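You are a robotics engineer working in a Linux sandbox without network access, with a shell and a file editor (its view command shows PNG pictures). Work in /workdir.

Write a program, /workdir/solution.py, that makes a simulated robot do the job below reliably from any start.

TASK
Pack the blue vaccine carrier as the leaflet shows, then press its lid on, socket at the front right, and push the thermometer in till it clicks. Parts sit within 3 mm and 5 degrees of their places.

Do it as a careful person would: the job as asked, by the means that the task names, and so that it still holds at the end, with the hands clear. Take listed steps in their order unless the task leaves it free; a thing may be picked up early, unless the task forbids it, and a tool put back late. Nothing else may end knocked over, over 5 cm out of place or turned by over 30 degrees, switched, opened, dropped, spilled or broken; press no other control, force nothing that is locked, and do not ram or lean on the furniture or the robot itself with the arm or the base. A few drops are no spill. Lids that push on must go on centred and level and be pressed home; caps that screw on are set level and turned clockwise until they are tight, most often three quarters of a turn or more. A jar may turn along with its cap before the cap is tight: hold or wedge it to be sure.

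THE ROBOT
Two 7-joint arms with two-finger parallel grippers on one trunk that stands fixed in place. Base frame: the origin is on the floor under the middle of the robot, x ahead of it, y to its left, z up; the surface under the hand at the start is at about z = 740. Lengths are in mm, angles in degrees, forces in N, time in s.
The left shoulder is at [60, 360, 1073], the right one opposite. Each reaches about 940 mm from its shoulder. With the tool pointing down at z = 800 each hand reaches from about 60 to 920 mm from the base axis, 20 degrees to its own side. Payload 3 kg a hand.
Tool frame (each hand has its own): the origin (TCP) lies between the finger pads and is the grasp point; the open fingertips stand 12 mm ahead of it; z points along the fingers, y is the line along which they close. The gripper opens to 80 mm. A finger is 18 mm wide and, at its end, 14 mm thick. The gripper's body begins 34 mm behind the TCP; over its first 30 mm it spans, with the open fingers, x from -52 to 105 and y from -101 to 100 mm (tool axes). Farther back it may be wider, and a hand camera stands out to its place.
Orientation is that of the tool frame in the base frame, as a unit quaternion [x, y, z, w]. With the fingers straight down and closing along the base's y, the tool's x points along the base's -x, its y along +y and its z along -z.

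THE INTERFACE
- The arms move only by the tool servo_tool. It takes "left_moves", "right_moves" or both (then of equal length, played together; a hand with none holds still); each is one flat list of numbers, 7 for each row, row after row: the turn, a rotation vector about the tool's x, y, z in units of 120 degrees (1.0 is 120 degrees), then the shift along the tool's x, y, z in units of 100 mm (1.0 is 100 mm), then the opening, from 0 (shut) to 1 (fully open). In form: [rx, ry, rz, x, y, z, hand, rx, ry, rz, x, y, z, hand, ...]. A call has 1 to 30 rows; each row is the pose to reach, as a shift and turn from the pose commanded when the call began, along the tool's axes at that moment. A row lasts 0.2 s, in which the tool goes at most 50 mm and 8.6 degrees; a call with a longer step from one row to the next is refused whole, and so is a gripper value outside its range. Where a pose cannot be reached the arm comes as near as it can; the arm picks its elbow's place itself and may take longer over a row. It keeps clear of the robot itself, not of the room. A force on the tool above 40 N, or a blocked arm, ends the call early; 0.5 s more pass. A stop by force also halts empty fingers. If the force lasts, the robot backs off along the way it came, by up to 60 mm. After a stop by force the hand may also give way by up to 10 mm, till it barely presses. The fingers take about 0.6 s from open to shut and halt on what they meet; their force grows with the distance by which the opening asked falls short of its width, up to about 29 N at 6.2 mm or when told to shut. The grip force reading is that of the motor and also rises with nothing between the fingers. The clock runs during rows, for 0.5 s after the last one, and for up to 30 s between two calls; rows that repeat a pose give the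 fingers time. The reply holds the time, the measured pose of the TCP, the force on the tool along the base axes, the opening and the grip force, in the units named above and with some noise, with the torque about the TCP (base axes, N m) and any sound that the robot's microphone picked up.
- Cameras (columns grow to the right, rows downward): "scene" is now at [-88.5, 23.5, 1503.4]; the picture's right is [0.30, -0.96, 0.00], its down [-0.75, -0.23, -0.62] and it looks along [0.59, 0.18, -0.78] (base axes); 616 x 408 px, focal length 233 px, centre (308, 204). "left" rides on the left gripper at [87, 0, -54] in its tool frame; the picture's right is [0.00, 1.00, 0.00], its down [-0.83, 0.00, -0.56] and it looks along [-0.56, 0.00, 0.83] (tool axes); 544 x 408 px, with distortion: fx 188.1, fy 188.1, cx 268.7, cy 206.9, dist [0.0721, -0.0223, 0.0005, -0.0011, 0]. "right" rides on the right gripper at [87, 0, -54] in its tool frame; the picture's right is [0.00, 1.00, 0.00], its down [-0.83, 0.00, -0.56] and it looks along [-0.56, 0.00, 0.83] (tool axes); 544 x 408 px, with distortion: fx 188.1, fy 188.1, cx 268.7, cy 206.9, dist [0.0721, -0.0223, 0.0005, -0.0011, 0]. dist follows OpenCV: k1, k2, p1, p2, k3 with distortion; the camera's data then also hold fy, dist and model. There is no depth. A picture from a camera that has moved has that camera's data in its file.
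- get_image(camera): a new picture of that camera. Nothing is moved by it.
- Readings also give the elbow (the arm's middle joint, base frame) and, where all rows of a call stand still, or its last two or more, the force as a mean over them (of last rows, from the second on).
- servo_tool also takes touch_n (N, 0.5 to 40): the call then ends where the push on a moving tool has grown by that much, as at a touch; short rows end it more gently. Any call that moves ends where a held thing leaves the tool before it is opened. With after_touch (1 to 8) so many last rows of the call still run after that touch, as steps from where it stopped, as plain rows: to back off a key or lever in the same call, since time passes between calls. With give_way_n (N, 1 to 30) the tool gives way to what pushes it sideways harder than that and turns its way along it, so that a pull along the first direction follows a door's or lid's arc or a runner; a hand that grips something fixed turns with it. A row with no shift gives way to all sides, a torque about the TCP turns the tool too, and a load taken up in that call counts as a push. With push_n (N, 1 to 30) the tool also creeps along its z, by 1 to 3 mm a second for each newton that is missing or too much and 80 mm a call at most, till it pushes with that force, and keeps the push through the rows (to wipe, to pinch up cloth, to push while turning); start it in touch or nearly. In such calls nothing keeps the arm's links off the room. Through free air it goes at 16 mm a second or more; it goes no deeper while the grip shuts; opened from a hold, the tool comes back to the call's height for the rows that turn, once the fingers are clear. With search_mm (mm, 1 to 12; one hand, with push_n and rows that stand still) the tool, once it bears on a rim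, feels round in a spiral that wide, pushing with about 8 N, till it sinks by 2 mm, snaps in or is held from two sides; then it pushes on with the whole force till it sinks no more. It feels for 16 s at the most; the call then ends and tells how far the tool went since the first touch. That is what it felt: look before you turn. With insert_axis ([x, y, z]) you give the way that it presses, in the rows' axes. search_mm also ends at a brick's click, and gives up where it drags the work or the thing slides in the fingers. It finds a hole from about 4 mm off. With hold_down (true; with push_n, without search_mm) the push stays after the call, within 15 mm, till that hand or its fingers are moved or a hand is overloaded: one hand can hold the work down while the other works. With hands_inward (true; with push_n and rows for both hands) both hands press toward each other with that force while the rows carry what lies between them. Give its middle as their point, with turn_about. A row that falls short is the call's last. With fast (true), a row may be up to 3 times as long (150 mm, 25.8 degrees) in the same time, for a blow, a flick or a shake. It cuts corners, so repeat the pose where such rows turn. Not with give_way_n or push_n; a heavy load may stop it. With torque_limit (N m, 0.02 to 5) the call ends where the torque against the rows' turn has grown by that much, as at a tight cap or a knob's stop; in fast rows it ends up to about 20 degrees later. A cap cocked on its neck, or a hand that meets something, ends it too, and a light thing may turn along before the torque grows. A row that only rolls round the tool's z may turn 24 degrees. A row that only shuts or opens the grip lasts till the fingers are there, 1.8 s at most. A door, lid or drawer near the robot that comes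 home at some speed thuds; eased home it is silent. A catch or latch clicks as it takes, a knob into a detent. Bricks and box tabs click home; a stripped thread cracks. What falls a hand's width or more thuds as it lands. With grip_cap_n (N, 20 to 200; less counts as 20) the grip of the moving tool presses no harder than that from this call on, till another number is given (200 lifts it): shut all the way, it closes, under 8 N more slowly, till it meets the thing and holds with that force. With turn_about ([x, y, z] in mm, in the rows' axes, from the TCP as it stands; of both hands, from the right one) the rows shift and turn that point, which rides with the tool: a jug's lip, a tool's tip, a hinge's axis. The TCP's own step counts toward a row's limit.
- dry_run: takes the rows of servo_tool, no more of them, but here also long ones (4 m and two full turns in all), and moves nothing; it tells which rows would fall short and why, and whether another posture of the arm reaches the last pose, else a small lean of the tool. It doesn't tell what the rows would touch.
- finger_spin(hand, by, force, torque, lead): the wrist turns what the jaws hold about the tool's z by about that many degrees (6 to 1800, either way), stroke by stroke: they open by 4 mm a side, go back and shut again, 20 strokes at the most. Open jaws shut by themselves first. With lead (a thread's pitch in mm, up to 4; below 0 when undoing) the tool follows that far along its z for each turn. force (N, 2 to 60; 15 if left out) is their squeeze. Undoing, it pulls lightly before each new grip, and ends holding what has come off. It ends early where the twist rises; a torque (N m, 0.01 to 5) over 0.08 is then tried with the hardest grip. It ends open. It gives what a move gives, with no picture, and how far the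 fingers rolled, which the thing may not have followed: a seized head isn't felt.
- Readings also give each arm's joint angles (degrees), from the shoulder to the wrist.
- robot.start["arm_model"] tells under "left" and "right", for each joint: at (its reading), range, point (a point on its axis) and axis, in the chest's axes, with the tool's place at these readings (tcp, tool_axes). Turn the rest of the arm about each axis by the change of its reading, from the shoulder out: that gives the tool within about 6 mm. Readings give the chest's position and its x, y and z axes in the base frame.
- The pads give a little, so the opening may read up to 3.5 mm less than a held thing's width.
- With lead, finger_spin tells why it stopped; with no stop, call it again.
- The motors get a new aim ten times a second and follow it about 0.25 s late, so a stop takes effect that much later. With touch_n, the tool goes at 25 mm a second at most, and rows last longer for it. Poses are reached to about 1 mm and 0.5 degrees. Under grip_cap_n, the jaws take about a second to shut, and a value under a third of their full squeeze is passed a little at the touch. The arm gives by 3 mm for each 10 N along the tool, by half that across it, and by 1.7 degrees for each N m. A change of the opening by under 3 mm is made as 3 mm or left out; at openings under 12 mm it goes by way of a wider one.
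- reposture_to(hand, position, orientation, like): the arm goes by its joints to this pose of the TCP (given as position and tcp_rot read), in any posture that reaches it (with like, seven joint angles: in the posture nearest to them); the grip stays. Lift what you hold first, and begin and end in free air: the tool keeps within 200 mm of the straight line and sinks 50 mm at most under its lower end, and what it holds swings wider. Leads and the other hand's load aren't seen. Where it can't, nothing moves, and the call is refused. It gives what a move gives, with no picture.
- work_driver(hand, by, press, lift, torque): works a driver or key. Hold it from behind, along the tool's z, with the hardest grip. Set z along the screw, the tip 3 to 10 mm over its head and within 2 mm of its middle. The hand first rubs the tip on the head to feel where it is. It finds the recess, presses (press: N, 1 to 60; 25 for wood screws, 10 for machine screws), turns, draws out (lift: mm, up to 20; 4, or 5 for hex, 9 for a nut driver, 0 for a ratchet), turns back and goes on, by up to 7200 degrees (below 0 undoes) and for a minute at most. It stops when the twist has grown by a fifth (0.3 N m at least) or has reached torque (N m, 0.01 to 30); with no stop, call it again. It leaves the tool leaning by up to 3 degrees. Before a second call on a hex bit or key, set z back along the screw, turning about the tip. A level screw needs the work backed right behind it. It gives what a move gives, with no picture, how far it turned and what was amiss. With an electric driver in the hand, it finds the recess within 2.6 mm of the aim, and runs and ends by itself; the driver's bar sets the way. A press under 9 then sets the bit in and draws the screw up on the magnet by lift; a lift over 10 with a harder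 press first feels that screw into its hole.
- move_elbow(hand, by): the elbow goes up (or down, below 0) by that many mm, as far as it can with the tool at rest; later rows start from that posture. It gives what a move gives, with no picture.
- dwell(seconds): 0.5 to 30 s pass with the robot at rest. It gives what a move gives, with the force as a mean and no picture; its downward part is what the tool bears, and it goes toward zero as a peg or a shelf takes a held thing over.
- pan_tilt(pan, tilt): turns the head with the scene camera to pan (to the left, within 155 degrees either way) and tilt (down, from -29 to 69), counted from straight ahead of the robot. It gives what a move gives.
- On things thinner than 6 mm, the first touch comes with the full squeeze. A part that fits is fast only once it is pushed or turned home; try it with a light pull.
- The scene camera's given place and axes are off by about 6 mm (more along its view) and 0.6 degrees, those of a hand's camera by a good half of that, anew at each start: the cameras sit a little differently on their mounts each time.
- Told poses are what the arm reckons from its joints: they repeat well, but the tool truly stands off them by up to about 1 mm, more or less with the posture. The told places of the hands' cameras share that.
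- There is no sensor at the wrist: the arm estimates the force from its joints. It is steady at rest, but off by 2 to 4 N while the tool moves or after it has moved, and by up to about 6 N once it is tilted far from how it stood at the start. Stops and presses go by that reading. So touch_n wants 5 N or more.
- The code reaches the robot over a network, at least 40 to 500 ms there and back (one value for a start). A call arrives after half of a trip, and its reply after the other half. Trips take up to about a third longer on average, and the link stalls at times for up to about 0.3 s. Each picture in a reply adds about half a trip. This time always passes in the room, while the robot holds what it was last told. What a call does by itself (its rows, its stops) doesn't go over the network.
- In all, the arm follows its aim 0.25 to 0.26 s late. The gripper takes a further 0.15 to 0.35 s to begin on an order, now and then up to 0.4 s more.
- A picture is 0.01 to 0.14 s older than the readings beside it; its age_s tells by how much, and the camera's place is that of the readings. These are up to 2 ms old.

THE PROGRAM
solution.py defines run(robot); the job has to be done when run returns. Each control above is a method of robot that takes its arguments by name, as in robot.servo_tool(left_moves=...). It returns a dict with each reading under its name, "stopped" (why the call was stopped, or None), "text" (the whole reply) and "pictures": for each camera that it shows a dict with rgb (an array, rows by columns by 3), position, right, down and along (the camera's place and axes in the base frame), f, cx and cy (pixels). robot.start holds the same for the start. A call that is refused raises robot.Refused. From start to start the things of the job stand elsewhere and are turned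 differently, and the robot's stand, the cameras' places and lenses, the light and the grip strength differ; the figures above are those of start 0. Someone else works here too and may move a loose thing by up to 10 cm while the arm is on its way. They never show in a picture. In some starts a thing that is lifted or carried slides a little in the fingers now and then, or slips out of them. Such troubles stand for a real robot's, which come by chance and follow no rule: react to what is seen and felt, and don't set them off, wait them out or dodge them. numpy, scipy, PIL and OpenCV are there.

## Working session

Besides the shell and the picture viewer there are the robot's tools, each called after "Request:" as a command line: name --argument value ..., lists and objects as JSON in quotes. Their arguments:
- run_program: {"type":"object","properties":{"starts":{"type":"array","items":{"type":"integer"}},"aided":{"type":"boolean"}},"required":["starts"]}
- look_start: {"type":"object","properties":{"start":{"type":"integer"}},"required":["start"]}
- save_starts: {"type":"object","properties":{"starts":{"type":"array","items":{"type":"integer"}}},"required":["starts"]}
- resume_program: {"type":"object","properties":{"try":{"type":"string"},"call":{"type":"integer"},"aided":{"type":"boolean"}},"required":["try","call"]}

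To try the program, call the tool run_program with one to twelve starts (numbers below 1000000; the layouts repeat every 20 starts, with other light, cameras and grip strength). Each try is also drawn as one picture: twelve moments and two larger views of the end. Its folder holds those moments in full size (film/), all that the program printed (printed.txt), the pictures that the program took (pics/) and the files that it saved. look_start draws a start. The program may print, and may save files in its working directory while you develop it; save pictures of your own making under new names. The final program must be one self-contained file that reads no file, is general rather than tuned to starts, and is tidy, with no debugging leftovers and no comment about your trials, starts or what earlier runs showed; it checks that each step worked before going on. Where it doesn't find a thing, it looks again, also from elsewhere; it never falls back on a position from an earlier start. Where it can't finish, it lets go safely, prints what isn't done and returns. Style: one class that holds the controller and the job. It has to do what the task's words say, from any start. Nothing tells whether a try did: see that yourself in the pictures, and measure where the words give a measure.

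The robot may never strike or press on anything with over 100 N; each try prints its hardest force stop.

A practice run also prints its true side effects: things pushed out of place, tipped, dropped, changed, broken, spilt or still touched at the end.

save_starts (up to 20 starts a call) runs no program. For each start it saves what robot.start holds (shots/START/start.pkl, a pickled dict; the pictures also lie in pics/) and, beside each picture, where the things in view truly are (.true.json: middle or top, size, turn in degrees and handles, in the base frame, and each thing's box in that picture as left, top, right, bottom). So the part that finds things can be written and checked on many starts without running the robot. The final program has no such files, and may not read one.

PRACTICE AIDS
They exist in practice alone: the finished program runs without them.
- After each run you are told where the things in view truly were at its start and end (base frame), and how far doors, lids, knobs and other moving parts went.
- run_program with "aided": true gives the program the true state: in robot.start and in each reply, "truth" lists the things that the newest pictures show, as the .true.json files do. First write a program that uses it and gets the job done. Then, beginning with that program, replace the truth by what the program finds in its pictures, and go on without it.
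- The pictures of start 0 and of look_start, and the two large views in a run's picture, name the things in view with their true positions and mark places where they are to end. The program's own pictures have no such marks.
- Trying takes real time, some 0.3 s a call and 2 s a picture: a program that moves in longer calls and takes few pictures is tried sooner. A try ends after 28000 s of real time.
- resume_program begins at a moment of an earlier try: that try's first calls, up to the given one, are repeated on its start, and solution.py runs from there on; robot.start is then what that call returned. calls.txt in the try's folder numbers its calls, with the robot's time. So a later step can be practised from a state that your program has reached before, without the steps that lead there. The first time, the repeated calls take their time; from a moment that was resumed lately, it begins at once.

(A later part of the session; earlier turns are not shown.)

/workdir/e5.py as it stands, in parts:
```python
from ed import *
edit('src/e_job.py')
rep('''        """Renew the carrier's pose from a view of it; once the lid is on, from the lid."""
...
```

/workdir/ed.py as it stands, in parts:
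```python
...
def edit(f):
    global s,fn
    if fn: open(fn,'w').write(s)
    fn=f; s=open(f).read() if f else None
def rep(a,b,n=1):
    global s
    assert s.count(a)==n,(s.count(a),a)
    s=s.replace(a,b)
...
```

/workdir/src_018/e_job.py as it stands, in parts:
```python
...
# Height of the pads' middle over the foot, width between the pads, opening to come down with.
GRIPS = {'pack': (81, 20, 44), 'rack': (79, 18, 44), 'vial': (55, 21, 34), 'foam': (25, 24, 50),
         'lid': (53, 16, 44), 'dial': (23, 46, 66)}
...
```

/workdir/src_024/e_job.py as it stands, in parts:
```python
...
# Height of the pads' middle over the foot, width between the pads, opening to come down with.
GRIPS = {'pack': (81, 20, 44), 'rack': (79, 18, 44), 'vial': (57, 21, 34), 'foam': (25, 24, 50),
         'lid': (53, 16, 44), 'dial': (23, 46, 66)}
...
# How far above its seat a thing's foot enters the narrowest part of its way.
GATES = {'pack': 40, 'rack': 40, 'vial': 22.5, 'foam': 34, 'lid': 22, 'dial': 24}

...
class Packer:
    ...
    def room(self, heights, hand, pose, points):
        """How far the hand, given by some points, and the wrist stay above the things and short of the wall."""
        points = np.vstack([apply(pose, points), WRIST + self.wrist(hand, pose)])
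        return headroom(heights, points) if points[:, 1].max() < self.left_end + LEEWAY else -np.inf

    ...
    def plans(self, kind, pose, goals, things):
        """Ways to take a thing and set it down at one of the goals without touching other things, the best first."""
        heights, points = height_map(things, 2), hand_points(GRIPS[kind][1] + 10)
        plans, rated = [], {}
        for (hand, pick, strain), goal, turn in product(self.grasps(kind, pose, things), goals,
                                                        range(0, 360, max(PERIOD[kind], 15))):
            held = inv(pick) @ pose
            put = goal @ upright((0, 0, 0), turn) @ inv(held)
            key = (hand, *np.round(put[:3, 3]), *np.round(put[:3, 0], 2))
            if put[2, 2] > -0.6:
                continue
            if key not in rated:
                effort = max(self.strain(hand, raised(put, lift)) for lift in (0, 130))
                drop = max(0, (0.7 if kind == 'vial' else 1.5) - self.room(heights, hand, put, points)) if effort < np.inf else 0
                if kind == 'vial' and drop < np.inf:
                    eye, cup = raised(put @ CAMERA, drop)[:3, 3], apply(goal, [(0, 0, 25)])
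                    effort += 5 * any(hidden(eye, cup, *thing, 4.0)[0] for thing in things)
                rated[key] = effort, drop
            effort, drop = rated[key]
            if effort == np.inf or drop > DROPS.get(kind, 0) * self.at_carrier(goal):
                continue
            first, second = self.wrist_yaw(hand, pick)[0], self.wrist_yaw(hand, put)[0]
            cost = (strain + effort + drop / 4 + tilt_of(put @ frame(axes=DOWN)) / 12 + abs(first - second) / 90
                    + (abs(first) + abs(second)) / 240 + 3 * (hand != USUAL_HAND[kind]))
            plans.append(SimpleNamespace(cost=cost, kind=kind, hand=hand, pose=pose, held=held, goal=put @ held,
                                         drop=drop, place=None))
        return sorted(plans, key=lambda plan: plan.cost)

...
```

```bash
cd /workdir && cat src/a_geometry.py src/b_models.py src/d_hand.py src/z_dev.py; cat build.py; cat ev.sh; cat verify.py; cat ed.py
```

```text
"""Packs the vaccine carrier: ice packs, rack, vials and foam pad, then the lid and the thermometer.

Things are found by laying their known outlines on the edges in the hand cameras' pictures. Each one is looked at
before the grip, in the fingers and in its place; one that was moved or has slipped is searched for and taken again.
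"""
from contextlib import suppress
from itertools import product
from types import SimpleNamespace

import cv2
import numpy as np
from numpy.linalg import inv, norm
from scipy.ndimage import gaussian_filter1d, maximum_filter, maximum_filter1d
from scipy.spatial.transform import Rotation


# ---------------------------------------------------------------- poses (4 x 4, mm and degrees)

DOWN = np.diag([-1.0, 1.0, -1.0])


def rot(axis, angle):
    return Rotation.from_euler(axis, angle, degrees=True).as_matrix()


def spin(vector):
    return Rotation.from_rotvec(vector, degrees=True).as_matrix()


def frame(place=(0, 0, 0), axes=np.eye(3)):
    pose = np.eye(4)
    pose[:3, :3], pose[:3, 3] = axes, place
    return pose


def upright(place, yaw=0.0):
    return frame(place, rot('z', yaw))


def tool(place, yaw=0.0, pitch=0.0):
    """Fingers down; a negative pitch lifts the camera's side."""
    return frame(place, rot('z', yaw) @ rot('y', -pitch) @ DOWN)


def nudge(step):
    """The pose for three shifts and a rotation vector."""
    return frame(step[:3], spin(step[3:6]))


def raised(pose, by):
    return frame((0, 0, by)) @ pose


def at_height(pose, z):
    return raised(pose, z - pose[2, 3])


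def apply(pose, points):
    return np.asarray(points, float) @ pose[:3, :3].T + pose[:3, 3]


def wrap(angle, period=360):
    return (angle + period / 2) % period - period / 2


def yaw_of(pose):
    return np.degrees(np.arctan2(pose[1, 0] - pose[0, 1], pose[0, 0] + pose[1, 1]))


def tilt_of(pose):
    return np.degrees(np.arccos(np.clip(pose[2, 2], -1, 1)))


def turn_of(pose):
    return Rotation.from_matrix(pose[:3, :3]).as_rotvec(degrees=True)


def heading(vector):
    return np.degrees(np.arctan2(vector[1], vector[0]))


def block(x0, x1, y0, y1, z0, z1):
    return np.array([[x, y, z] for x in (x0, x1) for y in (y0, y1) for z in (z0, z1)], float)


def drum(radius, z0, z1, x=0.0, y=0.0):
    angles = np.radians(np.arange(0, 360, 10))
    return np.array([[x + radius * np.cos(a), y + radius * np.sin(a), z] for a in angles for z in (z0, z1)])


def square(half, z0, z1):
    return block(-half, half, -half, half, z0, z1)


def all_round(points):
    return [points @ rot('z', angle).T for angle in (0, 90, 180, 270)]


def bevelled(hx, hy, z0, z1, bevel):
    return np.vstack([block(-x, x, -y, y, z0 + z, z1 - z)
                      for x, y, z in ((hx, hy - bevel, bevel), (hx - bevel, hy, bevel), (hx - bevel, hy - bevel, 0))])


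def turned(*rings):
    """A round body from (radius, height) pairs."""
    return np.vstack([drum(radius, z, z)[::2] for radius, z in rings])


# ---------------------------------------------------------------- the things, each with its origin at its foot

TABLE, TRAY = 740.0, 744.0
CUPS = [(x, y) for x in (-26, 26) for y in (-26, 26)]
SOCKET = (-60.0, -60.0)
COUNT = {'carrier': 1, 'lid': 1, 'pack': 4, 'rack': 1, 'vial': 4, 'foam': 1, 'dial': 1}
PERIOD = {'carrier': 90, 'lid': 360, 'pack': 180, 'rack': 90, 'vial': 1, 'foam': 90, 'dial': 1}

# Ways to rest, as set out and after a fall: (tilt, height of the foot).
RESTS = {'carrier': [(0, TABLE)], 'lid': [(0, TRAY)], 'pack': [(0, TRAY)], 'rack': [(0, TRAY)], 'vial': [(0, TRAY)],
         'foam': [(0, TRAY)], 'dial': [(0, TRAY + 1), (41, TRAY + 3)]}
FALLEN = {'pack': [(35, TRAY + 8), (65, TRAY + 13), (90, TRAY + 14), (105, TRAY + 22)], 'vial': [(90, TRAY + 12)]}

# Convex bodies, for what hides what and for what the hand would meet.
SOLIDS = {
    'carrier': all_round(block(80.5, 92, -92, 92, 0, 137)) + all_round(block(90, 105, -105, 105, 0, 121))
               + all_round(block(50.5, 80, 50.5, 80, 0, 108)) + all_round(block(48, 50, -50, 50, 0, 54)),
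    'pack': [block(-13.5, 13.5, -49, 49, 0, 66), drum(10, 66, 86)],
    'rack': [square(46, 0, 4), drum(9, 62, 81), drum(4, 0, 62)] + [drum(16, 0, 24, *cup) for cup in CUPS],
    'vial': [drum(12, 0, 38), drum(10.7, 38, 54)],
    'foam': [square(78.5, 0, 13.5), drum(12, 0, 32)],
    'lid': [square(105, 0, 32), block(-8, 8, -50, 50, 0, 64), drum(11, 0, 50, *SOCKET)],
    'dial': [drum(23, 17, 29)],
}

# Convex shapes whose outlines show: (corners, colour channel, +1 or -1 if it is higher or lower inside, else 0).
OUTLINES = {
    'carrier': [(np.vstack([square(90.2, 121, 137), square(92.2, 132, 132)]), 'blue', -1),
                (square(104.85, 3.5, 122.3), 'blue', 1), (square(82.9, 137, 137), 'any', 0),
                (square(79.9, 132.5, 132.5), 'any', 0), (square(50.3, 53.5, 53.5), 'any', 0)],
    'pack': [(turned((10.1, 69.6), (10.1, 84.3), (9.6, 85.5)), 'blue', 1),
             (bevelled(13.4, 48.8, 0, 69.6, 3.4), 'any', 0)],
    'rack': [(square(45.55, 2.8, 4.8), 'yellow', 1), (drum(9.2, 63.3, 79.6), 'any', 0)]
            + [(drum(16.2, 24, 24, *cup), 'any', 0) for cup in CUPS],
    'vial': [(drum(10.6, 51, 53.1), 'red', 1), (turned((11.6, 0), (12.35, 2.5), (12.35, 31.5)), 'any', 0)],
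    'foam': [(drum(11.9, 14.5, 31.5), 'light', 1), (bevelled(78.5, 78.5, 0, 14, 1), 'any', 0)],
    'lid': [(square(105, 9, 32), 'blue', 1), (block(38.5, 80, -75, 75, 32.2, 32.2), 'blue', -1),
            (np.vstack([bevelled(7.9, 49.4, 50.3, 63.4, 1.5), block(-5.8, 5.8, -45, 45, 32, 32)]), 'blue', -1),
            (drum(10.75, 34.5, 49.9, *SOCKET), 'blue', -1)],
    'dial': [(drum(22.6, 28.4, 28.4), 'light', 0),
             (turned((22.4, 15.7), (23, 16.7), (23, 26), (22.4, 28.8)), 'any', 0)],
}



# ---------------------------------------------------------------- room for the hand

def shell(x0, x1, y0, y1, z0, z1, step=6):
    """Points on the sides and the front of a box in the tool frame."""
    axes = [np.linspace(a, b, int(np.ceil((b - a) / step)) + 1) for a, b in ((x0, x1), (y0, y1), (z0, z1))]
    points = np.stack(np.meshgrid(*axes), -1).reshape(-1, 3)
    return points[np.isin(points[:, 0], (x0, x1)) | np.isin(points[:, 1], (y0, y1)) | (points[:, 2] == z1)]


# The gripper with its camera and one finger, in the tool frame; the wrist's underside, about its middle.
BODY = np.vstack([shell(-19, 19, -101, 101, -60, -34.5), shell(-32, 32, -103, 103, -130, -60, 10),
                  shell(-54, -30, -17, 17, -92, -46), shell(76, 118, -22, 22, -92, -47),
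                  shell(30, 76, -15, 15, -100, -65, 10), shell(-50, 50, -50, 50, -250, -125, 14)])
FINGER = np.vstack([shell(-9, 9, 0, 14, -6, 12, 4), shell(-10.5, 10.5, 4, 26, -34, -6, 4)])
WRIST = np.vstack([drum(radius, z, z)[::6] for radius, z in ((25, -70), (55, -50), (75, -15))])
MAP_CORNER, MAP_SIZE = np.array([0.0, -900.0]), (1400, 1900)


def hand_points(opening):
    finger = FINGER + (0, opening / 2, 0)
    return np.vstack([BODY, finger, finger * (1, -1, 1)])


def height_map(things, margin):
    """The height of the tops over the table, each grown by margin."""
    heights = np.full(MAP_SIZE[::-1], TRAY, np.float32)
    solids = [apply(pose, solid) for kind, pose in things for solid in SOLIDS[kind]]
    for solid in sorted(solids, key=lambda points: points[:, 2].max()):
        footprint = cv2.convexHull(np.round(solid[:, :2] - MAP_CORNER).astype(np.int32))
        cv2.fillConvexPoly(heights, footprint, float(solid[:, 2].max()))
    return cv2.dilate(heights, cv2.getStructuringElement(cv2.MORPH_ELLIPSE, (2 * margin + 1,) * 2))


def headroom(heights, points):
    cells = np.clip(np.round(points[:, :2] - MAP_CORNER).astype(int), 0, np.subtract(MAP_SIZE, 1))
    return float((points[:, 2] - heights[cells[:, 1], cells[:, 0]]).min())




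# ---- development wrapper (not in the final program)
import pickle, sys, time
np.set_printoptions(precision=1, suppress=True, linewidth=200)
TNAMES={'insulated carrier':'carrier','ice pack':'pack','vial rack':'rack','vaccine vial':'vial','foam pad':'foam','carrier lid':'lid','dial thermometer':'dial'}
HALF={'pack':43,'rack':41,'vial':27,'foam':16,'lid':32,'dial':14.5,'carrier':68.5}
class Spy:
    def __init__(s,robot): s.r=robot; s.last=None; s.log=open('log.txt','w'); s.arm=open('arm.txt','w')
    def __getattr__(s,k): return getattr(s.r,k)
    def get_image(s,**kw): s.last=s.r.get_image(**kw); return s.last
    def servo_tool(s,**kw):
        r=s.r.servo_tool(**kw)
        if r.get('heard') or (r['stopped'] and 'changed by as much' not in r['stopped']): print(f"   [{r['clock']:.0f}] EVENT",r.get('heard'),(r['stopped'] or '')[:150],r[('left' if 'left_moves' in kw else 'right')+'_position'],file=s.log,flush=True)
        h='left' if 'left_moves' in kw else 'right'; print(f"{r['clock']:.1f} {h} tcp",np.round(r[h+'_position']),'elbow',np.round(r[h+'_elbow']),'j',np.round(r[h+'_joint angles']),sys._getframe(2).f_code.co_name,sys._getframe(3).f_code.co_name,sys._getframe(4).f_code.co_name,file=s.arm,flush=True)
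        return r
    def reposture_to(s,**kw):
        try: r=s.r.reposture_to(**kw)
        except s.r.Refused as e: print('REFUSED',str(e)[:200],file=s.log,flush=True); raise
        h=kw['hand']; print(f"{r['clock']:.1f} {h} tcp",np.round(r[h+'_position']),'elbow',np.round(r[h+'_elbow']),'j',np.round(r[h+'_joint angles']),'REPOSTURE',r['stopped'],file=s.arm,flush=True); return r
class Dev(Packer):
    n=0
    def snap(s,hand):
        v=super().snap(hand); r=s.robot.last; f=sys._getframe(1); tag=f.f_code.co_name
        if tag=='look': tag=f.f_back.f_code.co_name; tag=f.f_back.f_back.f_code.co_name if tag.startswith('<') else tag
        if 'plan' in f.f_locals: tag=f.f_locals['plan'].kind+'_'+(tag if tag!='approach' else 'at' if 'above' in f.f_locals else 'pre')
        p=dict(r['pictures'][hand]); p.update(truth=r.get('truth',[]),tag=tag,hand=hand,tcp=v.tcp,width=s.state[hand+'_gripper_width'],mount=s.mount[hand],carrier=s.carrier,things=s.things() if s.carrier is not None else [])
        if 'plan' in f.f_locals: p['plan']=dict(vars(f.f_locals['plan']))
        p['rgb']=cv2.imencode('.png',p['rgb'])[1]; s.n+=1; pickle.dump(p,open(f'p{s.n:03d}_{tag}.pkl','wb')); return v
    def note(s,*words):
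        out=[]; kind=next((w for w in words if isinstance(w,str) and w in HALF),None)
        for w in words:
            if isinstance(w,np.ndarray) and w.shape==(4,4):
                c=apply(w,(0,0,HALF[kind])); ts=[t for t in s.robot.last.get('truth',[]) if TNAMES.get(t['name'])==kind]
                if ts:
                    t=min(ts,key=lambda t:norm(t['centre']-c)); w=f"err{c-t['centre']} yaw {wrap(yaw_of(w)-t['yaw']-90,PERIOD[kind]) if PERIOD[kind]>1 else 0:.1f} tilt {tilt_of(w):.0f}/{t['tilt']}"
                else: w=f'at{c} tilt {tilt_of(w):.0f}'
            elif isinstance(w,float): w=round(float(w),2)
            elif isinstance(w,str): w=w[:60]
            out.append(str(w).replace('array',''))
        print(f"[{s.state['clock']:.0f}] p{s.n}",*out,file=s.robot.log,flush=True)
    def let_go(s,plan):
        if plan.kind=='vial' and plan.place is not None:
            r=s.robot.get_image(camera=plan.hand); v=[t for t in r.get('truth',[]) if t['name']=='vaccine vial']; k=[t for t in r.get('truth',[]) if t['name']=='vial rack']
            if v and k:
                t=min(v,key=lambda t:norm(np.array(t['centre'])-s.aim[plan.hand][:3,3])); cups=apply(upright(k[0]['centre'],yaw_of(s.carrier)),[(*c,0) for c in CUPS]); c=min(cups,key=lambda c:norm(c[:2]-t['centre'][:2]))
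                d=np.array(t['centre'])-c; s.note('RELEASE tool',(d*(1,1,0))@s.aim[plan.hand][:3,:3],'z',t['centre'][2],'tilt',t['tilt'],'tcp z',s.state[plan.hand+'_position'][2],'yaw',round(yaw_of(s.aim[plan.hand]@frame(axes=DOWN))))
        super().let_go(plan)
    tipped=0
    fooled=()
    def carry(s,plan):
        if SAB=='moved' and plan.kind not in s.fooled and plan.place is not None and len(s.packed[plan.kind])==(COUNT[plan.kind]>1):
            s.fooled+=(plan.kind,); rng=np.random.default_rng(int(s.state['clock']*10)); d=frame(rot('z',rng.uniform(0,360))@(rng.uniform(15,70),0,0))@s.carrier@upright((0,0,0),rng.uniform(-10,10))@inv(s.carrier)
            s.carrier=d@s.carrier; plan.goal=d@plan.goal; s.note('FOOLED',plan.kind,(s.carrier-inv(d)@s.carrier)[:3,3])
        if plan.kind==SAB and s.tipped<2 and tilt_of(plan.pose)<5 and plan.place is not None and len(s.packed[SAB])==2*s.tipped:
            s.tipped+=1; h=plan.hand; rng=np.random.default_rng(int(s.state['clock']*10)); sign=rng.choice([-1,1])
            s.go(h,raised(s.aim[h],25),step=12); t=s.aim[h]@frame(axes=rot('y',sign*(22 if SAB=='pack' else 35)))
            if SAB=='vial': t=frame(t[:3,3],rot('z',rng.uniform(-30,30))@t[:3,:3])
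            s.go(h,t); s.go(h,raised(t,-15),step=6,touch_n=6); s.jaws(h,44); s.play(h,[s.aim[h]]*3); s.state['stopped']='TIPPED: the held thing left the tool'; s.note('TIPPED',sign); return False
        return super().carry(plan)
    def pack(s,kind):
        if SAB=='vial' and kind=='pack': s.packed[kind]=list(PLACES[kind]); return True
        if SAB=='pop':
            if kind not in PRESSED: return True
            ok=super().pack(kind); s.sounds+='pop'*(kind=='dial'); return ok
        if SAB in NAMES and list(NAMES).index(kind)>list(NAMES).index(SAB): raise RuntimeError('the test is over')
        return super().pack(kind)
def run(robot):
    t=time.process_time(); d=Dev(Spy(robot)); d.run(); print('clock',d.state['clock'],'pictures',d.n,'cpu',round(time.process_time()-t))
import sys,glob
parts=[f for f in sorted(glob.glob('/workdir/src/*.py')) if 'z_dev' not in f]
s=''.join(open(f).read() for f in parts)
sab=next((a[4:] for a in sys.argv if a.startswith('sab=')),None)
if 'final' in sys.argv:
    s=s.replace("    def note(self, *words):\n        pass\n\n","")
    s=''.join(l for l in s.splitlines(True) if not l.lstrip().startswith('self.note('))
    assert 'note' not in s
else: s+=f'\nSAB={sab!r}\n'+open('/workdir/src/z_dev.py').read()
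open('/workdir/solution.py','w').write(s); compile(s,'solution.py','exec'); print(len(s.splitlines()),'lines')
#!/bin/bash
# anomalies in a run
for d in runs/$1_*; do echo "== $d"; grep -E "EVENT|REFUSED| met |let go False|not taken|not reach|lowered ([4-9]|[1-9][0-9])" $d/log.txt | grep -v "EVENT snap" | sed -e 's/; the commanded pose is now the measured one//' -e 's/stopped in row/row/' -e 's/(the readings are from after the stop)//' | cut -c1-150 | uniq | head -${2:-12}; done
import sys,glob,pickle,numpy as np
def wrap(a,p): return (a+p/2)%p-p/2
for d in sorted(glob.glob(f'runs/{sys.argv[1]}_*')):
    last={}
    for f in sorted(glob.glob(d+'/p*.pkl')):
        t=pickle.load(open(f,'rb'))['truth']; c=[x for x in t if x['name']=='insulated carrier']
        if not c: continue
        c=c[0]; a=np.radians(c['yaw']+90); R=np.array([[np.cos(a),np.sin(a)],[-np.sin(a),np.cos(a)]])
        for x in t:
            p=R@(np.array(x['centre'][:2])-c['centre'][:2])
            if np.abs(p).max()>80: continue
            n=x['name']; pl={'ice pack':[(65,0),(-65,0),(0,65),(0,-65)],'vial rack':[(0,0)],'foam pad':[(0,0)],'vaccine vial':[(i,j) for i in (-26,26) for j in (-26,26)]}.get(n)
            if pl:
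                k=int(np.argmin([np.linalg.norm(p-q) for q in pl])); last[n,k]=(np.linalg.norm(p-pl[k]),x['centre'][2],x['tilt'],0 if 'vaccine vial'==n else abs(wrap(x['yaw']-c['yaw'],90)))
    out=[]
    for n in ('ice pack','vial rack','vaccine vial','foam pad'):
        v=np.array([v for (m,k),v in last.items() if m==n])
        out.append(f"{n.split()[1]} x{len(v)} "+(f"d{v[:,0].max():.1f} z{v[:,1].min():.0f}-{v[:,1].max():.0f} t{v[:,2].max():.0f} y{v[:,3].max():.0f}" if len(v) else ''))
    print(d[5:],' | '.join(out))
s=fn=None
def edit(f):
    global s,fn
    if fn: open(fn,'w').write(s)
    fn=f; s=open(f).read() if f else None
def rep(a,b,n=1):
    global s
    assert s.count(a)==n,(s.count(a),a)
    s=s.replace(a,b)
def between(a,b,new):
    global s
    assert s.count(a)==1,(s.count(a),a)
    i=s.index(a); j=s.index(b,i+1); s=s[:i]+new+s[j:]
```

```bash
cd /workdir && cat > /tmp/e.py <<'EOF'
from ed import *
edit('src/e_job.py')
rep("'vial': (57, 21, 34)","'vial': (55, 21, 34)")
rep("'vial': 22.5, 'foam': 34","'vial': 24.5, 'foam': 34")
rep("""                drop = max(0, (0.7 if kind == 'vial' else 1.5) - self.room(heights, hand, put, points)) if effort < np.inf else 0
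""","""                margin = 0.7 if kind == 'vial' else 1.5
                drop = max(0, margin - self.room(heights, hand, put, points)) if effort < np.inf else 0
""")
edit(None)
EOF
cp /tmp/e.py ./_e.py && python3 _e.py && rm _e.py && python3 build.py final; ls runs/025_start115 runs/025_start115/pics | head -30; head -5 runs/025_start115/calls.txt; grep -n -i -E "stop|force|40" runs/025_start115/calls.txt | head -20; cat runs/025_start115/printed.txt
```

```text
1242 lines
runs/025_start115:
calls.txt
film
film.png
pics
printed.txt
solution.py

runs/025_start115/pics:
000_left.json
000_left.png
000_right.json
000_right.png
000_scene.json
000_scene.png
005_left.json
005_left.png
007_left.json
007_left.png
010_left.json
010_left.png
012_left.json
012_left.png
015_left.json
015_left.png
017_left.json
017_left.png
024_right.json
024_right.png
026_right.json
1 2.2 s servo_tool
2 5.0 s servo_tool
3 6.7 s servo_tool
4 6.8 s get_image
5 9.1 s servo_tool
40:40 71.4 s get_image
79:79 140.3 s servo_tool
140:140 252.1 s servo_tool
190:190 340.2 s servo_tool
226:226 400.0 s servo_tool
227:227 401.7 s servo_tool
228:228 403.7 s servo_tool
229:229 403.8 s get_image
230:230 404.4 s dry_run
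231:231 409.7 s servo_tool
232:232 409.8 s get_image
240:240 426.2 s servo_tool
249:249 440.5 s servo_tool
340:340 611.3 s servo_tool
357:357 640.2 s servo_tool
358:358 640.3 s get_image
The carrier is packed and shut, and the thermometer is in its socket.
```

```bash
cd /workdir && cp solution.py final_b.py && python3 build.py
```

```text
1337 lines
```

Request:
run_program --starts '[115,109,85,86,87,88,89,90,91,92,93,94]' --aided true

```text
start 115: the program ran to its end; ended at 1644 s after 778 calls; force stops 1, the hardest at 40 N; side effects: none; picture: runs/028_start115/film.png
truly, at the start (base frame, mm): insulated carrier middle [487.0, 217.0, 808.0], turned -86.0 degrees; ice pack middle [298.0, 615.0, 787.0], turned 122.0 degrees; ice pack middle [303.0, 454.0, 787.0], turned -84.0 degrees; ice pack middle [401.0, 416.0, 787.0], turned 6.0 degrees; ice pack middle [529.0, 428.0, 787.0], turned 6.0 degrees; vial rack middle [331.0, -9.0, 785.0], turned -84.0 degrees; vaccine vial middle [400.0, -160.0, 771.0], turned -154.0 degrees; vaccine vial middle [441.0, -202.0, 771.0], turned -156.0 degrees; vaccine vial middle [301.0, -146.0, 771.0], turned -107.0 degrees; vaccine vial middle [302.0, -220.0, 771.0], turned -3.0 degrees; foam pad middle [490.0, -28.0, 760.0], turned -84.0 degrees; carrier lid middle [459.0, 571.0, 776.0], turned -84.0 degrees; dial thermometer middle [556.0, -188.0, 758.0], turned 62.0 degrees; vaccine carrier leaflet middle [832.0, 230.0, 873.0], turned -76.0 degrees; ice pack tray middle [418.0, 531.0, 746.0], turned -84.0 degrees; vial tray middle [433.0, -84.0, 750.0], turned -84.0 degrees
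truly, at the end (base frame, mm): insulated carrier middle [487.0, 217.0, 808.0], turned -86.0 degrees; ice pack middle [552.0, 222.0, 803.0], turned 94.0 degrees; ice pack middle [421.0, 211.0, 803.0], turned -86.0 degrees; ice pack middle [492.0, 152.0, 803.0], turned 4.0 degrees; ice pack middle [481.0, 282.0, 803.0], turned 4.0 degrees; vial rack middle [487.0, 218.0, 801.0], turned -86.0 degrees; vaccine vial middle [515.0, 193.0, 792.0], turned -141.0 degrees; vaccine vial middle [444.0, -198.0, 771.0], turned -147.0 degrees; vaccine vial middle [301.0, -146.0, 771.0], turned -107.0 degrees; vaccine vial middle [302.0, -220.0, 771.0], turned -3.0 degrees; foam pad middle [490.0, -28.0, 760.0], turned -84.0 degrees; carrier lid middle [459.0, 571.0, 776.0], turned -84.0 degrees; dial thermometer middle [556.0, -188.0, 758.0], turned 62.0 degrees; ice pack tray middle [418.0, 531.0, 746.0], turned -84.0 degrees
Stopped, as the vial is not to be found or does not go in. Not in place: 4 x vial, 1 x foam pad, 1 x lid, 1 x thermometer.
clock 1644.0 pictures 199 cpu 66

start 109: the program ran to its end; ended at 687 s after 344 calls; force stops 0; side effects: none; picture: runs/028_start109/film.png
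truly, at the start (base frame, mm): insulated carrier middle [607.0, 218.0, 808.0], turned -89.0 degrees; ice pack middle [486.0, 591.0, 787.0], turned -86.0 degrees; ice pack middle [485.0, 440.0, 787.0], turned 107.0 degrees; ice pack middle [593.0, 411.0, 787.0], turned 4.0 degrees; ice pack middle [721.0, 420.0, 787.0], turned 4.0 degrees; vial rack middle [550.0, -7.0, 785.0], turned -96.0 degrees; vaccine vial middle [638.0, -160.0, 771.0], turned 24.0 degrees; vaccine vial middle [574.0, -167.0, 771.0], turned -102.0 degrees; vaccine vial middle [569.0, -100.0, 771.0], turned -22.0 degrees; vaccine vial middle [513.0, -127.0, 771.0], turned -129.0 degrees; foam pad middle [703.0, -58.0, 760.0], turned -96.0 degrees; carrier lid middle [655.0, 564.0, 776.0], turned -86.0 degrees; dial thermometer middle [683.0, -196.0, 758.0], turned -94.0 degrees; vial tray middle [636.0, -101.0, 750.0], turned -96.0 degrees; ice pack tray middle [613.0, 525.0, 746.0], turned -86.0 degrees
truly, at the end (base frame, mm): insulated carrier middle [607.0, 218.0, 808.0], turned -89.0 degrees; carrier lid middle [607.0, 218.0, 897.0], turned -89.0 degrees; dial thermometer middle [549.0, 157.0, 915.0], turned -100.0 degrees; ice pack tray middle [613.0, 525.0, 746.0], turned -86.0 degrees
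The carrier is packed and shut, and the thermometer is in its socket.
clock 686.5 pictures 75 cpu 20

start 85: the program ran to its end; ended at 555 s after 325 calls; force stops 0; side effects: none; picture: runs/028_start85/film.png
truly, at the start (base frame, mm): insulated carrier middle [619.0, 57.0, 808.0], turned -90.0 degrees; ice pack middle [423.0, 425.0, 787.0], turned -84.0 degrees; ice pack middle [437.0, 286.0, 787.0], turned -84.0 degrees; ice pack middle [540.0, 239.0, 787.0], turned -179.0 degrees; ice pack middle [663.0, 261.0, 787.0], turned 6.0 degrees; vial rack middle [482.0, -162.0, 785.0], turned -85.0 degrees; vaccine vial middle [527.0, -250.0, 771.0], turned 120.0 degrees; vaccine vial middle [609.0, -337.0, 771.0], turned 30.0 degrees; vaccine vial middle [474.0, -242.0, 771.0], turned 7.0 degrees; vaccine vial middle [545.0, -296.0, 771.0], turned 77.0 degrees; foam pad middle [642.0, -183.0, 760.0], turned -85.0 degrees; carrier lid middle [593.0, 403.0, 776.0], turned -84.0 degrees; dial thermometer middle [678.0, -335.0, 760.0], turned -85.0 degrees; vial tray middle [584.0, -238.0, 750.0], turned -85.0 degrees; ice pack tray middle [552.0, 363.0, 746.0], turned -84.0 degrees
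truly, at the end (base frame, mm): insulated carrier middle [619.0, 57.0, 808.0], turned -90.0 degrees; carrier lid middle [619.0, 57.0, 897.0], turned -90.0 degrees; dial thermometer middle [559.0, -3.0, 915.0], turned -79.0 degrees; ice pack tray middle [552.0, 363.0, 746.0], turned -84.0 degrees
The carrier is packed and shut, and the thermometer is in its socket.
clock 555.4 pictures 72 cpu 20

start 86: the program ran to its end; ended at 754 s after 412 calls; force stops 0; side effects: none; picture: runs/028_start86/film.png
truly, at the start (base frame, mm): insulated carrier middle [499.0, 83.0, 808.0], turned -89.0 degrees; ice pack middle [342.0, 479.0, 787.0], turned -95.0 degrees; ice pack middle [330.0, 340.0, 787.0], turned -95.0 degrees; ice pack middle [420.0, 284.0, 787.0], turned -5.0 degrees; ice pack middle [547.0, 273.0, 787.0], turned -5.0 degrees; vial rack middle [378.0, -113.0, 785.0], turned -94.0 degrees; vaccine vial middle [414.0, -226.0, 771.0], turned -94.0 degrees; vaccine vial middle [496.0, -308.0, 771.0], turned -175.0 degrees; vaccine vial middle [373.0, -187.0, 771.0], turned -111.0 degrees; vaccine vial middle [386.0, -271.0, 771.0], turned -137.0 degrees; foam pad middle [532.0, -160.0, 760.0], turned -94.0 degrees; carrier lid middle [505.0, 426.0, 776.0], turned -95.0 degrees; dial thermometer middle [569.0, -286.0, 758.0], turned 117.0 degrees; vial tray middle [466.0, -205.0, 750.0], turned -94.0 degrees; vaccine carrier leaflet middle [865.0, 215.0, 873.0], turned -94.0 degrees; ice pack tray middle [457.0, 394.0, 746.0], turned -95.0 degrees
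truly, at the end (base frame, mm): insulated carrier middle [498.0, 82.0, 808.0], turned -89.0 degrees; carrier lid middle [498.0, 82.0, 897.0], turned -89.0 degrees; dial thermometer middle [439.0, 21.0, 915.0], turned 103.0 degrees; ice pack tray middle [457.0, 394.0, 746.0], turned -95.0 degrees
The carrier is packed and shut, and the thermometer is in its socket.
clock 753.5 pictures 92 cpu 53

start 87: the program ran to its end; ended at 613 s after 327 calls; force stops 0; side effects: none; picture: runs/028_start87/film.png
truly, at the start (base frame, mm): insulated carrier middle [632.0, 190.0, 808.0], turned -90.0 degrees; ice pack middle [471.0, 595.0, 787.0], turned -87.0 degrees; ice pack middle [479.0, 455.0, 787.0], turned -87.0 degrees; ice pack middle [576.0, 413.0, 787.0], turned 3.0 degrees; ice pack middle [703.0, 420.0, 787.0], turned 3.0 degrees; vial rack middle [521.0, -29.0, 785.0], turned 176.0 degrees; vaccine vial middle [579.0, -162.0, 771.0], turned -149.0 degrees; vaccine vial middle [464.0, -162.0, 771.0], turned 63.0 degrees; vaccine vial middle [516.0, -127.0, 771.0], turned -17.0 degrees; vaccine vial middle [501.0, -219.0, 771.0], turned 157.0 degrees; foam pad middle [683.0, -44.0, 760.0], turned -87.0 degrees; carrier lid middle [640.0, 566.0, 776.0], turned -87.0 degrees; dial thermometer middle [673.0, -173.0, 758.0], turned 15.0 degrees; ice pack tray middle [597.0, 527.0, 746.0], turned -87.0 degrees; vial tray middle [608.0, -90.0, 750.0], turned -90.0 degrees
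truly, at the end (base frame, mm): insulated carrier middle [632.0, 190.0, 808.0], turned -90.0 degrees; carrier lid middle [632.0, 190.0, 897.0], turned -90.0 degrees; dial thermometer middle [573.0, 130.0, 915.0], turned 0.0 degrees; ice pack tray middle [597.0, 527.0, 746.0], turned -87.0 degrees
The carrier is packed and shut, and the thermometer is in its socket.
clock 612.7 pictures 70 cpu 20

start 88: the program ran to its end; ended at 634 s after 326 calls; force stops 0; side effects: none; picture: runs/028_start88/film.png
truly, at the start (base frame, mm): insulated carrier middle [461.0, 48.0, 808.0], turned -85.0 degrees; ice pack middle [337.0, 425.0, 787.0], turned -89.0 degrees; ice pack middle [339.0, 285.0, 787.0], turned -89.0 degrees; ice pack middle [433.0, 238.0, 787.0], turned 1.0 degrees; ice pack middle [561.0, 240.0, 787.0], turned 1.0 degrees; vial rack middle [367.0, -150.0, 785.0], turned -94.0 degrees; vaccine vial middle [480.0, -353.0, 771.0], turned 59.0 degrees; vaccine vial middle [380.0, -328.0, 771.0], turned 24.0 degrees; vaccine vial middle [426.0, -310.0, 771.0], turned 166.0 degrees; vaccine vial middle [388.0, -234.0, 771.0], turned 63.0 degrees; foam pad middle [521.0, -197.0, 760.0], turned -94.0 degrees; carrier lid middle [505.0, 388.0, 776.0], turned -89.0 degrees; dial thermometer middle [532.0, -354.0, 760.0], turned -94.0 degrees; vial tray middle [455.0, -242.0, 750.0], turned -94.0 degrees; ice pack tray middle [460.0, 352.0, 746.0], turned -89.0 degrees
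truly, at the end (base frame, mm): insulated carrier middle [461.0, 48.0, 808.0], turned -85.0 degrees; carrier lid middle [461.0, 48.0, 897.0], turned -85.0 degrees; dial thermometer middle [407.0, -16.0, 915.0], turned -95.0 degrees; ice pack tray middle [460.0, 352.0, 746.0], turned -89.0 degrees
The carrier is packed and shut, and the thermometer is in its socket.
clock 633.5 pictures 71 cpu 20

start 89: the program ran to its end; ended at 763 s after 391 calls; force stops 0; side effects: none; picture: runs/028_start89/film.png
truly, at the start (base frame, mm): insulated carrier middle [607.0, 218.0, 808.0], turned -89.0 degrees; ice pack middle [486.0, 591.0, 787.0], turned -86.0 degrees; ice pack middle [485.0, 440.0, 787.0], turned 107.0 degrees; ice pack middle [593.0, 411.0, 787.0], turned 4.0 degrees; ice pack middle [721.0, 420.0, 787.0], turned 4.0 degrees; vial rack middle [550.0, -7.0, 785.0], turned -96.0 degrees; vaccine vial middle [638.0, -160.0, 771.0], turned 24.0 degrees; vaccine vial middle [574.0, -167.0, 771.0], turned -102.0 degrees; vaccine vial middle [569.0, -100.0, 771.0], turned -22.0 degrees; vaccine vial middle [513.0, -127.0, 771.0], turned -129.0 degrees; foam pad middle [703.0, -58.0, 760.0], turned -96.0 degrees; carrier lid middle [655.0, 564.0, 776.0], turned -86.0 degrees; dial thermometer middle [683.0, -196.0, 758.0], turned -94.0 degrees; vial tray middle [636.0, -101.0, 750.0], turned -96.0 degrees; ice pack tray middle [613.0, 525.0, 746.0], turned -86.0 degrees
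truly, at the end (base frame, mm): insulated carrier middle [607.0, 218.0, 808.0], turned -89.0 degrees; carrier lid middle [607.0, 218.0, 897.0], turned -89.0 degrees; dial thermometer middle [548.0, 157.0, 915.0], turned -97.0 degrees; ice pack tray middle [613.0, 525.0, 746.0], turned -86.0 degrees
The carrier is packed and shut, and the thermometer is in its socket.
clock 762.5 pictures 84 cpu 30

start 90: the program ran to its end; ended at 648 s after 344 calls; force stops 0; side effects: none; picture: runs/028_start90/film.png
truly, at the start (base frame, mm): insulated carrier middle [601.0, 161.0, 808.0], turned -90.0 degrees; ice pack middle [449.0, 510.0, 787.0], turned -88.0 degrees; ice pack middle [455.0, 370.0, 787.0], turned -88.0 degrees; ice pack middle [551.0, 326.0, 787.0], turned 2.0 degrees; ice pack middle [679.0, 331.0, 787.0], turned 2.0 degrees; vial rack middle [457.0, -54.0, 785.0], turned -84.0 degrees; vaccine vial middle [451.0, -256.0, 771.0], turned -149.0 degrees; vaccine vial middle [554.0, -227.0, 771.0], turned -89.0 degrees; vaccine vial middle [597.0, -219.0, 771.0], turned -4.0 degrees; vaccine vial middle [455.0, -163.0, 771.0], turned 123.0 degrees; foam pad middle [625.0, -108.0, 760.0], turned 8.0 degrees; carrier lid middle [618.0, 478.0, 776.0], turned -88.0 degrees; dial thermometer middle [656.0, -224.0, 760.0], turned -84.0 degrees; vial tray middle [561.0, -129.0, 750.0], turned -84.0 degrees; ice pack tray middle [574.0, 440.0, 746.0], turned -88.0 degrees
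truly, at the end (base frame, mm): insulated carrier middle [601.0, 161.0, 808.0], turned -90.0 degrees; carrier lid middle [601.0, 161.0, 897.0], turned -90.0 degrees; dial thermometer middle [541.0, 101.0, 915.0], turned -80.0 degrees; ice pack tray middle [574.0, 440.0, 746.0], turned -88.0 degrees
The carrier is packed and shut, and the thermometer is in its socket.
clock 648.3 pictures 77 cpu 21

start 91: the program ran to its end; ended at 606 s after 340 calls; force stops 0; side effects: none; picture: runs/028_start91/film.png
truly, at the start (base frame, mm): insulated carrier middle [484.0, 139.0, 808.0], turned -90.0 degrees; ice pack middle [328.0, 569.0, 787.0], turned 81.0 degrees; ice pack middle [281.0, 434.0, 787.0], turned -105.0 degrees; ice pack middle [359.0, 363.0, 787.0], turned -15.0 degrees; ice pack middle [482.0, 330.0, 787.0], turned -15.0 degrees; vial rack middle [313.0, -55.0, 785.0], turned -90.0 degrees; vaccine vial middle [349.0, -155.0, 771.0], turned -81.0 degrees; vaccine vial middle [408.0, -198.0, 771.0], turned -3.0 degrees; vaccine vial middle [550.0, -237.0, 771.0], turned 77.0 degrees; vaccine vial middle [266.0, -133.0, 771.0], turned 29.0 degrees; foam pad middle [470.0, -90.0, 760.0], turned -90.0 degrees; carrier lid middle [468.0, 488.0, 776.0], turned -105.0 degrees; dial thermometer middle [502.0, -212.0, 758.0], turned -90.0 degrees; vaccine carrier leaflet middle [783.0, 182.0, 873.0], turned -100.0 degrees; vial tray middle [408.0, -140.0, 750.0], turned -90.0 degrees; ice pack tray middle [415.0, 465.0, 746.0], turned -105.0 degrees
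truly, at the end (base frame, mm): insulated carrier middle [484.0, 139.0, 808.0], turned -90.0 degrees; carrier lid middle [484.0, 139.0, 897.0], turned -90.0 degrees; dial thermometer middle [425.0, 79.0, 915.0], turned -95.0 degrees; ice pack tray middle [415.0, 465.0, 746.0], turned -105.0 degrees
The carrier is packed and shut, and the thermometer is in its socket.
clock 605.8 pictures 78 cpu 23

start 92: the program ran to its end; ended at 663 s after 377 calls; force stops 0; side effects: none; picture: runs/028_start92/film.png
truly, at the start (base frame, mm): insulated carrier middle [591.0, 60.0, 808.0], turned -90.0 degrees; ice pack middle [376.0, 422.0, 787.0], turned -81.0 degrees; ice pack middle [398.0, 284.0, 787.0], turned -81.0 degrees; ice pack middle [499.0, 252.0, 787.0], turned 9.0 degrees; ice pack middle [625.0, 272.0, 787.0], turned 9.0 degrees; vial rack middle [400.0, -157.0, 785.0], turned 96.0 degrees; vaccine vial middle [400.0, -249.0, 771.0], turned -179.0 degrees; vaccine vial middle [429.0, -336.0, 771.0], turned -7.0 degrees; vaccine vial middle [536.0, -341.0, 771.0], turned 68.0 degrees; vaccine vial middle [486.0, -314.0, 771.0], turned -99.0 degrees; foam pad middle [568.0, -191.0, 760.0], turned -90.0 degrees; carrier lid middle [547.0, 410.0, 776.0], turned -81.0 degrees; dial thermometer middle [590.0, -347.0, 760.0], turned -90.0 degrees; vial tray middle [506.0, -241.0, 750.0], turned -90.0 degrees
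truly, at the end (base frame, mm): insulated carrier middle [591.0, 60.0, 808.0], turned -90.0 degrees; carrier lid middle [591.0, 60.0, 897.0], turned -90.0 degrees; dial thermometer middle [531.0, 0.0, 915.0], turned -88.0 degrees; ice pack tray middle [508.0, 368.0, 746.0], turned -81.0 degrees
The carrier is packed and shut, and the thermometer is in its socket.
clock 663.1 pictures 84 cpu 24

start 93: the program ran to its end; ended at 606 s after 351 calls; force stops 0; side effects: none; picture: runs/028_start93/film.png
truly, at the start (base frame, mm): insulated carrier middle [466.0, 134.0, 808.0], turned -93.0 degrees; ice pack middle [350.0, 516.0, 787.0], turned -92.0 degrees; ice pack middle [346.0, 376.0, 787.0], turned -92.0 degrees; ice pack middle [438.0, 325.0, 787.0], turned -2.0 degrees; ice pack middle [566.0, 321.0, 787.0], turned -2.0 degrees; vial rack middle [369.0, -101.0, 785.0], turned -94.0 degrees; vaccine vial middle [325.0, -267.0, 771.0], turned 126.0 degrees; vaccine vial middle [372.0, -220.0, 771.0], turned -78.0 degrees; vaccine vial middle [313.0, -212.0, 771.0], turned -55.0 degrees; vaccine vial middle [472.0, -285.0, 771.0], turned -46.0 degrees; foam pad middle [523.0, -147.0, 760.0], turned -94.0 degrees; carrier lid middle [516.0, 472.0, 776.0], turned -92.0 degrees; dial thermometer middle [534.0, -304.0, 760.0], turned -94.0 degrees; vial tray middle [457.0, -193.0, 750.0], turned -94.0 degrees; vaccine carrier leaflet middle [880.0, 36.0, 873.0], turned -96.0 degrees; ice pack tray middle [470.0, 437.0, 746.0], turned -92.0 degrees
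truly, at the end (base frame, mm): insulated carrier middle [466.0, 134.0, 808.0], turned -93.0 degrees; carrier lid middle [466.0, 134.0, 897.0], turned -93.0 degrees; dial thermometer middle [402.0, 78.0, 915.0], turned -102.0 degrees; ice pack tray middle [470.0, 437.0, 746.0], turned -92.0 degrees
The carrier is packed and shut, and the thermometer is in its socket.
clock 605.9 pictures 78 cpu 21

start 94: the program ran to its end; ended at 229 s after 125 calls; force stops 0; side effects: none; picture: runs/028_start94/film.png
truly, at the start (base frame, mm): insulated carrier middle [518.0, 127.0, 808.0], turned -109.0 degrees; ice pack middle [329.0, 514.0, 787.0], turned -91.0 degrees; ice pack middle [326.0, 375.0, 787.0], turned -91.0 degrees; ice pack middle [420.0, 325.0, 787.0], turned -1.0 degrees; ice pack middle [548.0, 323.0, 787.0], turned -1.0 degrees; vial rack middle [415.0, -142.0, 785.0], turned 11.0 degrees; vaccine vial middle [457.0, -238.0, 771.0], turned -84.0 degrees; vaccine vial middle [493.0, -275.0, 771.0], turned 41.0 degrees; vaccine vial middle [370.0, -235.0, 771.0], turned -75.0 degrees; vaccine vial middle [370.0, -305.0, 771.0], turned 52.0 degrees; foam pad middle [561.0, -152.0, 760.0], turned -84.0 degrees; carrier lid middle [495.0, 473.0, 776.0], turned -91.0 degrees; dial thermometer middle [600.0, -303.0, 760.0], turned -84.0 degrees; vial tray middle [504.0, -208.0, 750.0], turned -84.0 degrees; ice pack tray middle [450.0, 437.0, 746.0], turned -91.0 degrees
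truly, at the end (base frame, mm): insulated carrier middle [518.0, 127.0, 808.0], turned -109.0 degrees; ice pack middle [456.0, 148.0, 803.0], turned -109.0 degrees; ice pack middle [580.0, 107.0, 803.0], turned 72.0 degrees; ice pack middle [496.0, 65.0, 803.0], turned -18.0 degrees; ice pack middle [538.0, 190.0, 803.0], turned -19.0 degrees; vial rack middle [415.0, -142.0, 785.0], turned 11.0 degrees; vaccine vial middle [457.0, -238.0, 771.0], turned -84.0 degrees; vaccine vial middle [493.0, -275.0, 771.0], turned 41.0 degrees; vaccine vial middle [370.0, -235.0, 771.0], turned -75.0 degrees; vaccine vial middle [370.0, -305.0, 771.0], turned 52.0 degrees; foam pad middle [561.0, -152.0, 760.0], turned -84.0 degrees; carrier lid middle [495.0, 473.0, 776.0], turned -91.0 degrees; dial thermometer middle [600.0, -303.0, 760.0], turned -84.0 degrees; ice pack tray middle [450.0, 437.0, 746.0], turned -91.0 degrees
Stopped, as the left arm does not get out of the way. Not in place: 1 x vial rack, 4 x vial, 1 x foam pad, 1 x lid, 1 x thermometer.
clock 229.0 pictures 29 cpu 6
```

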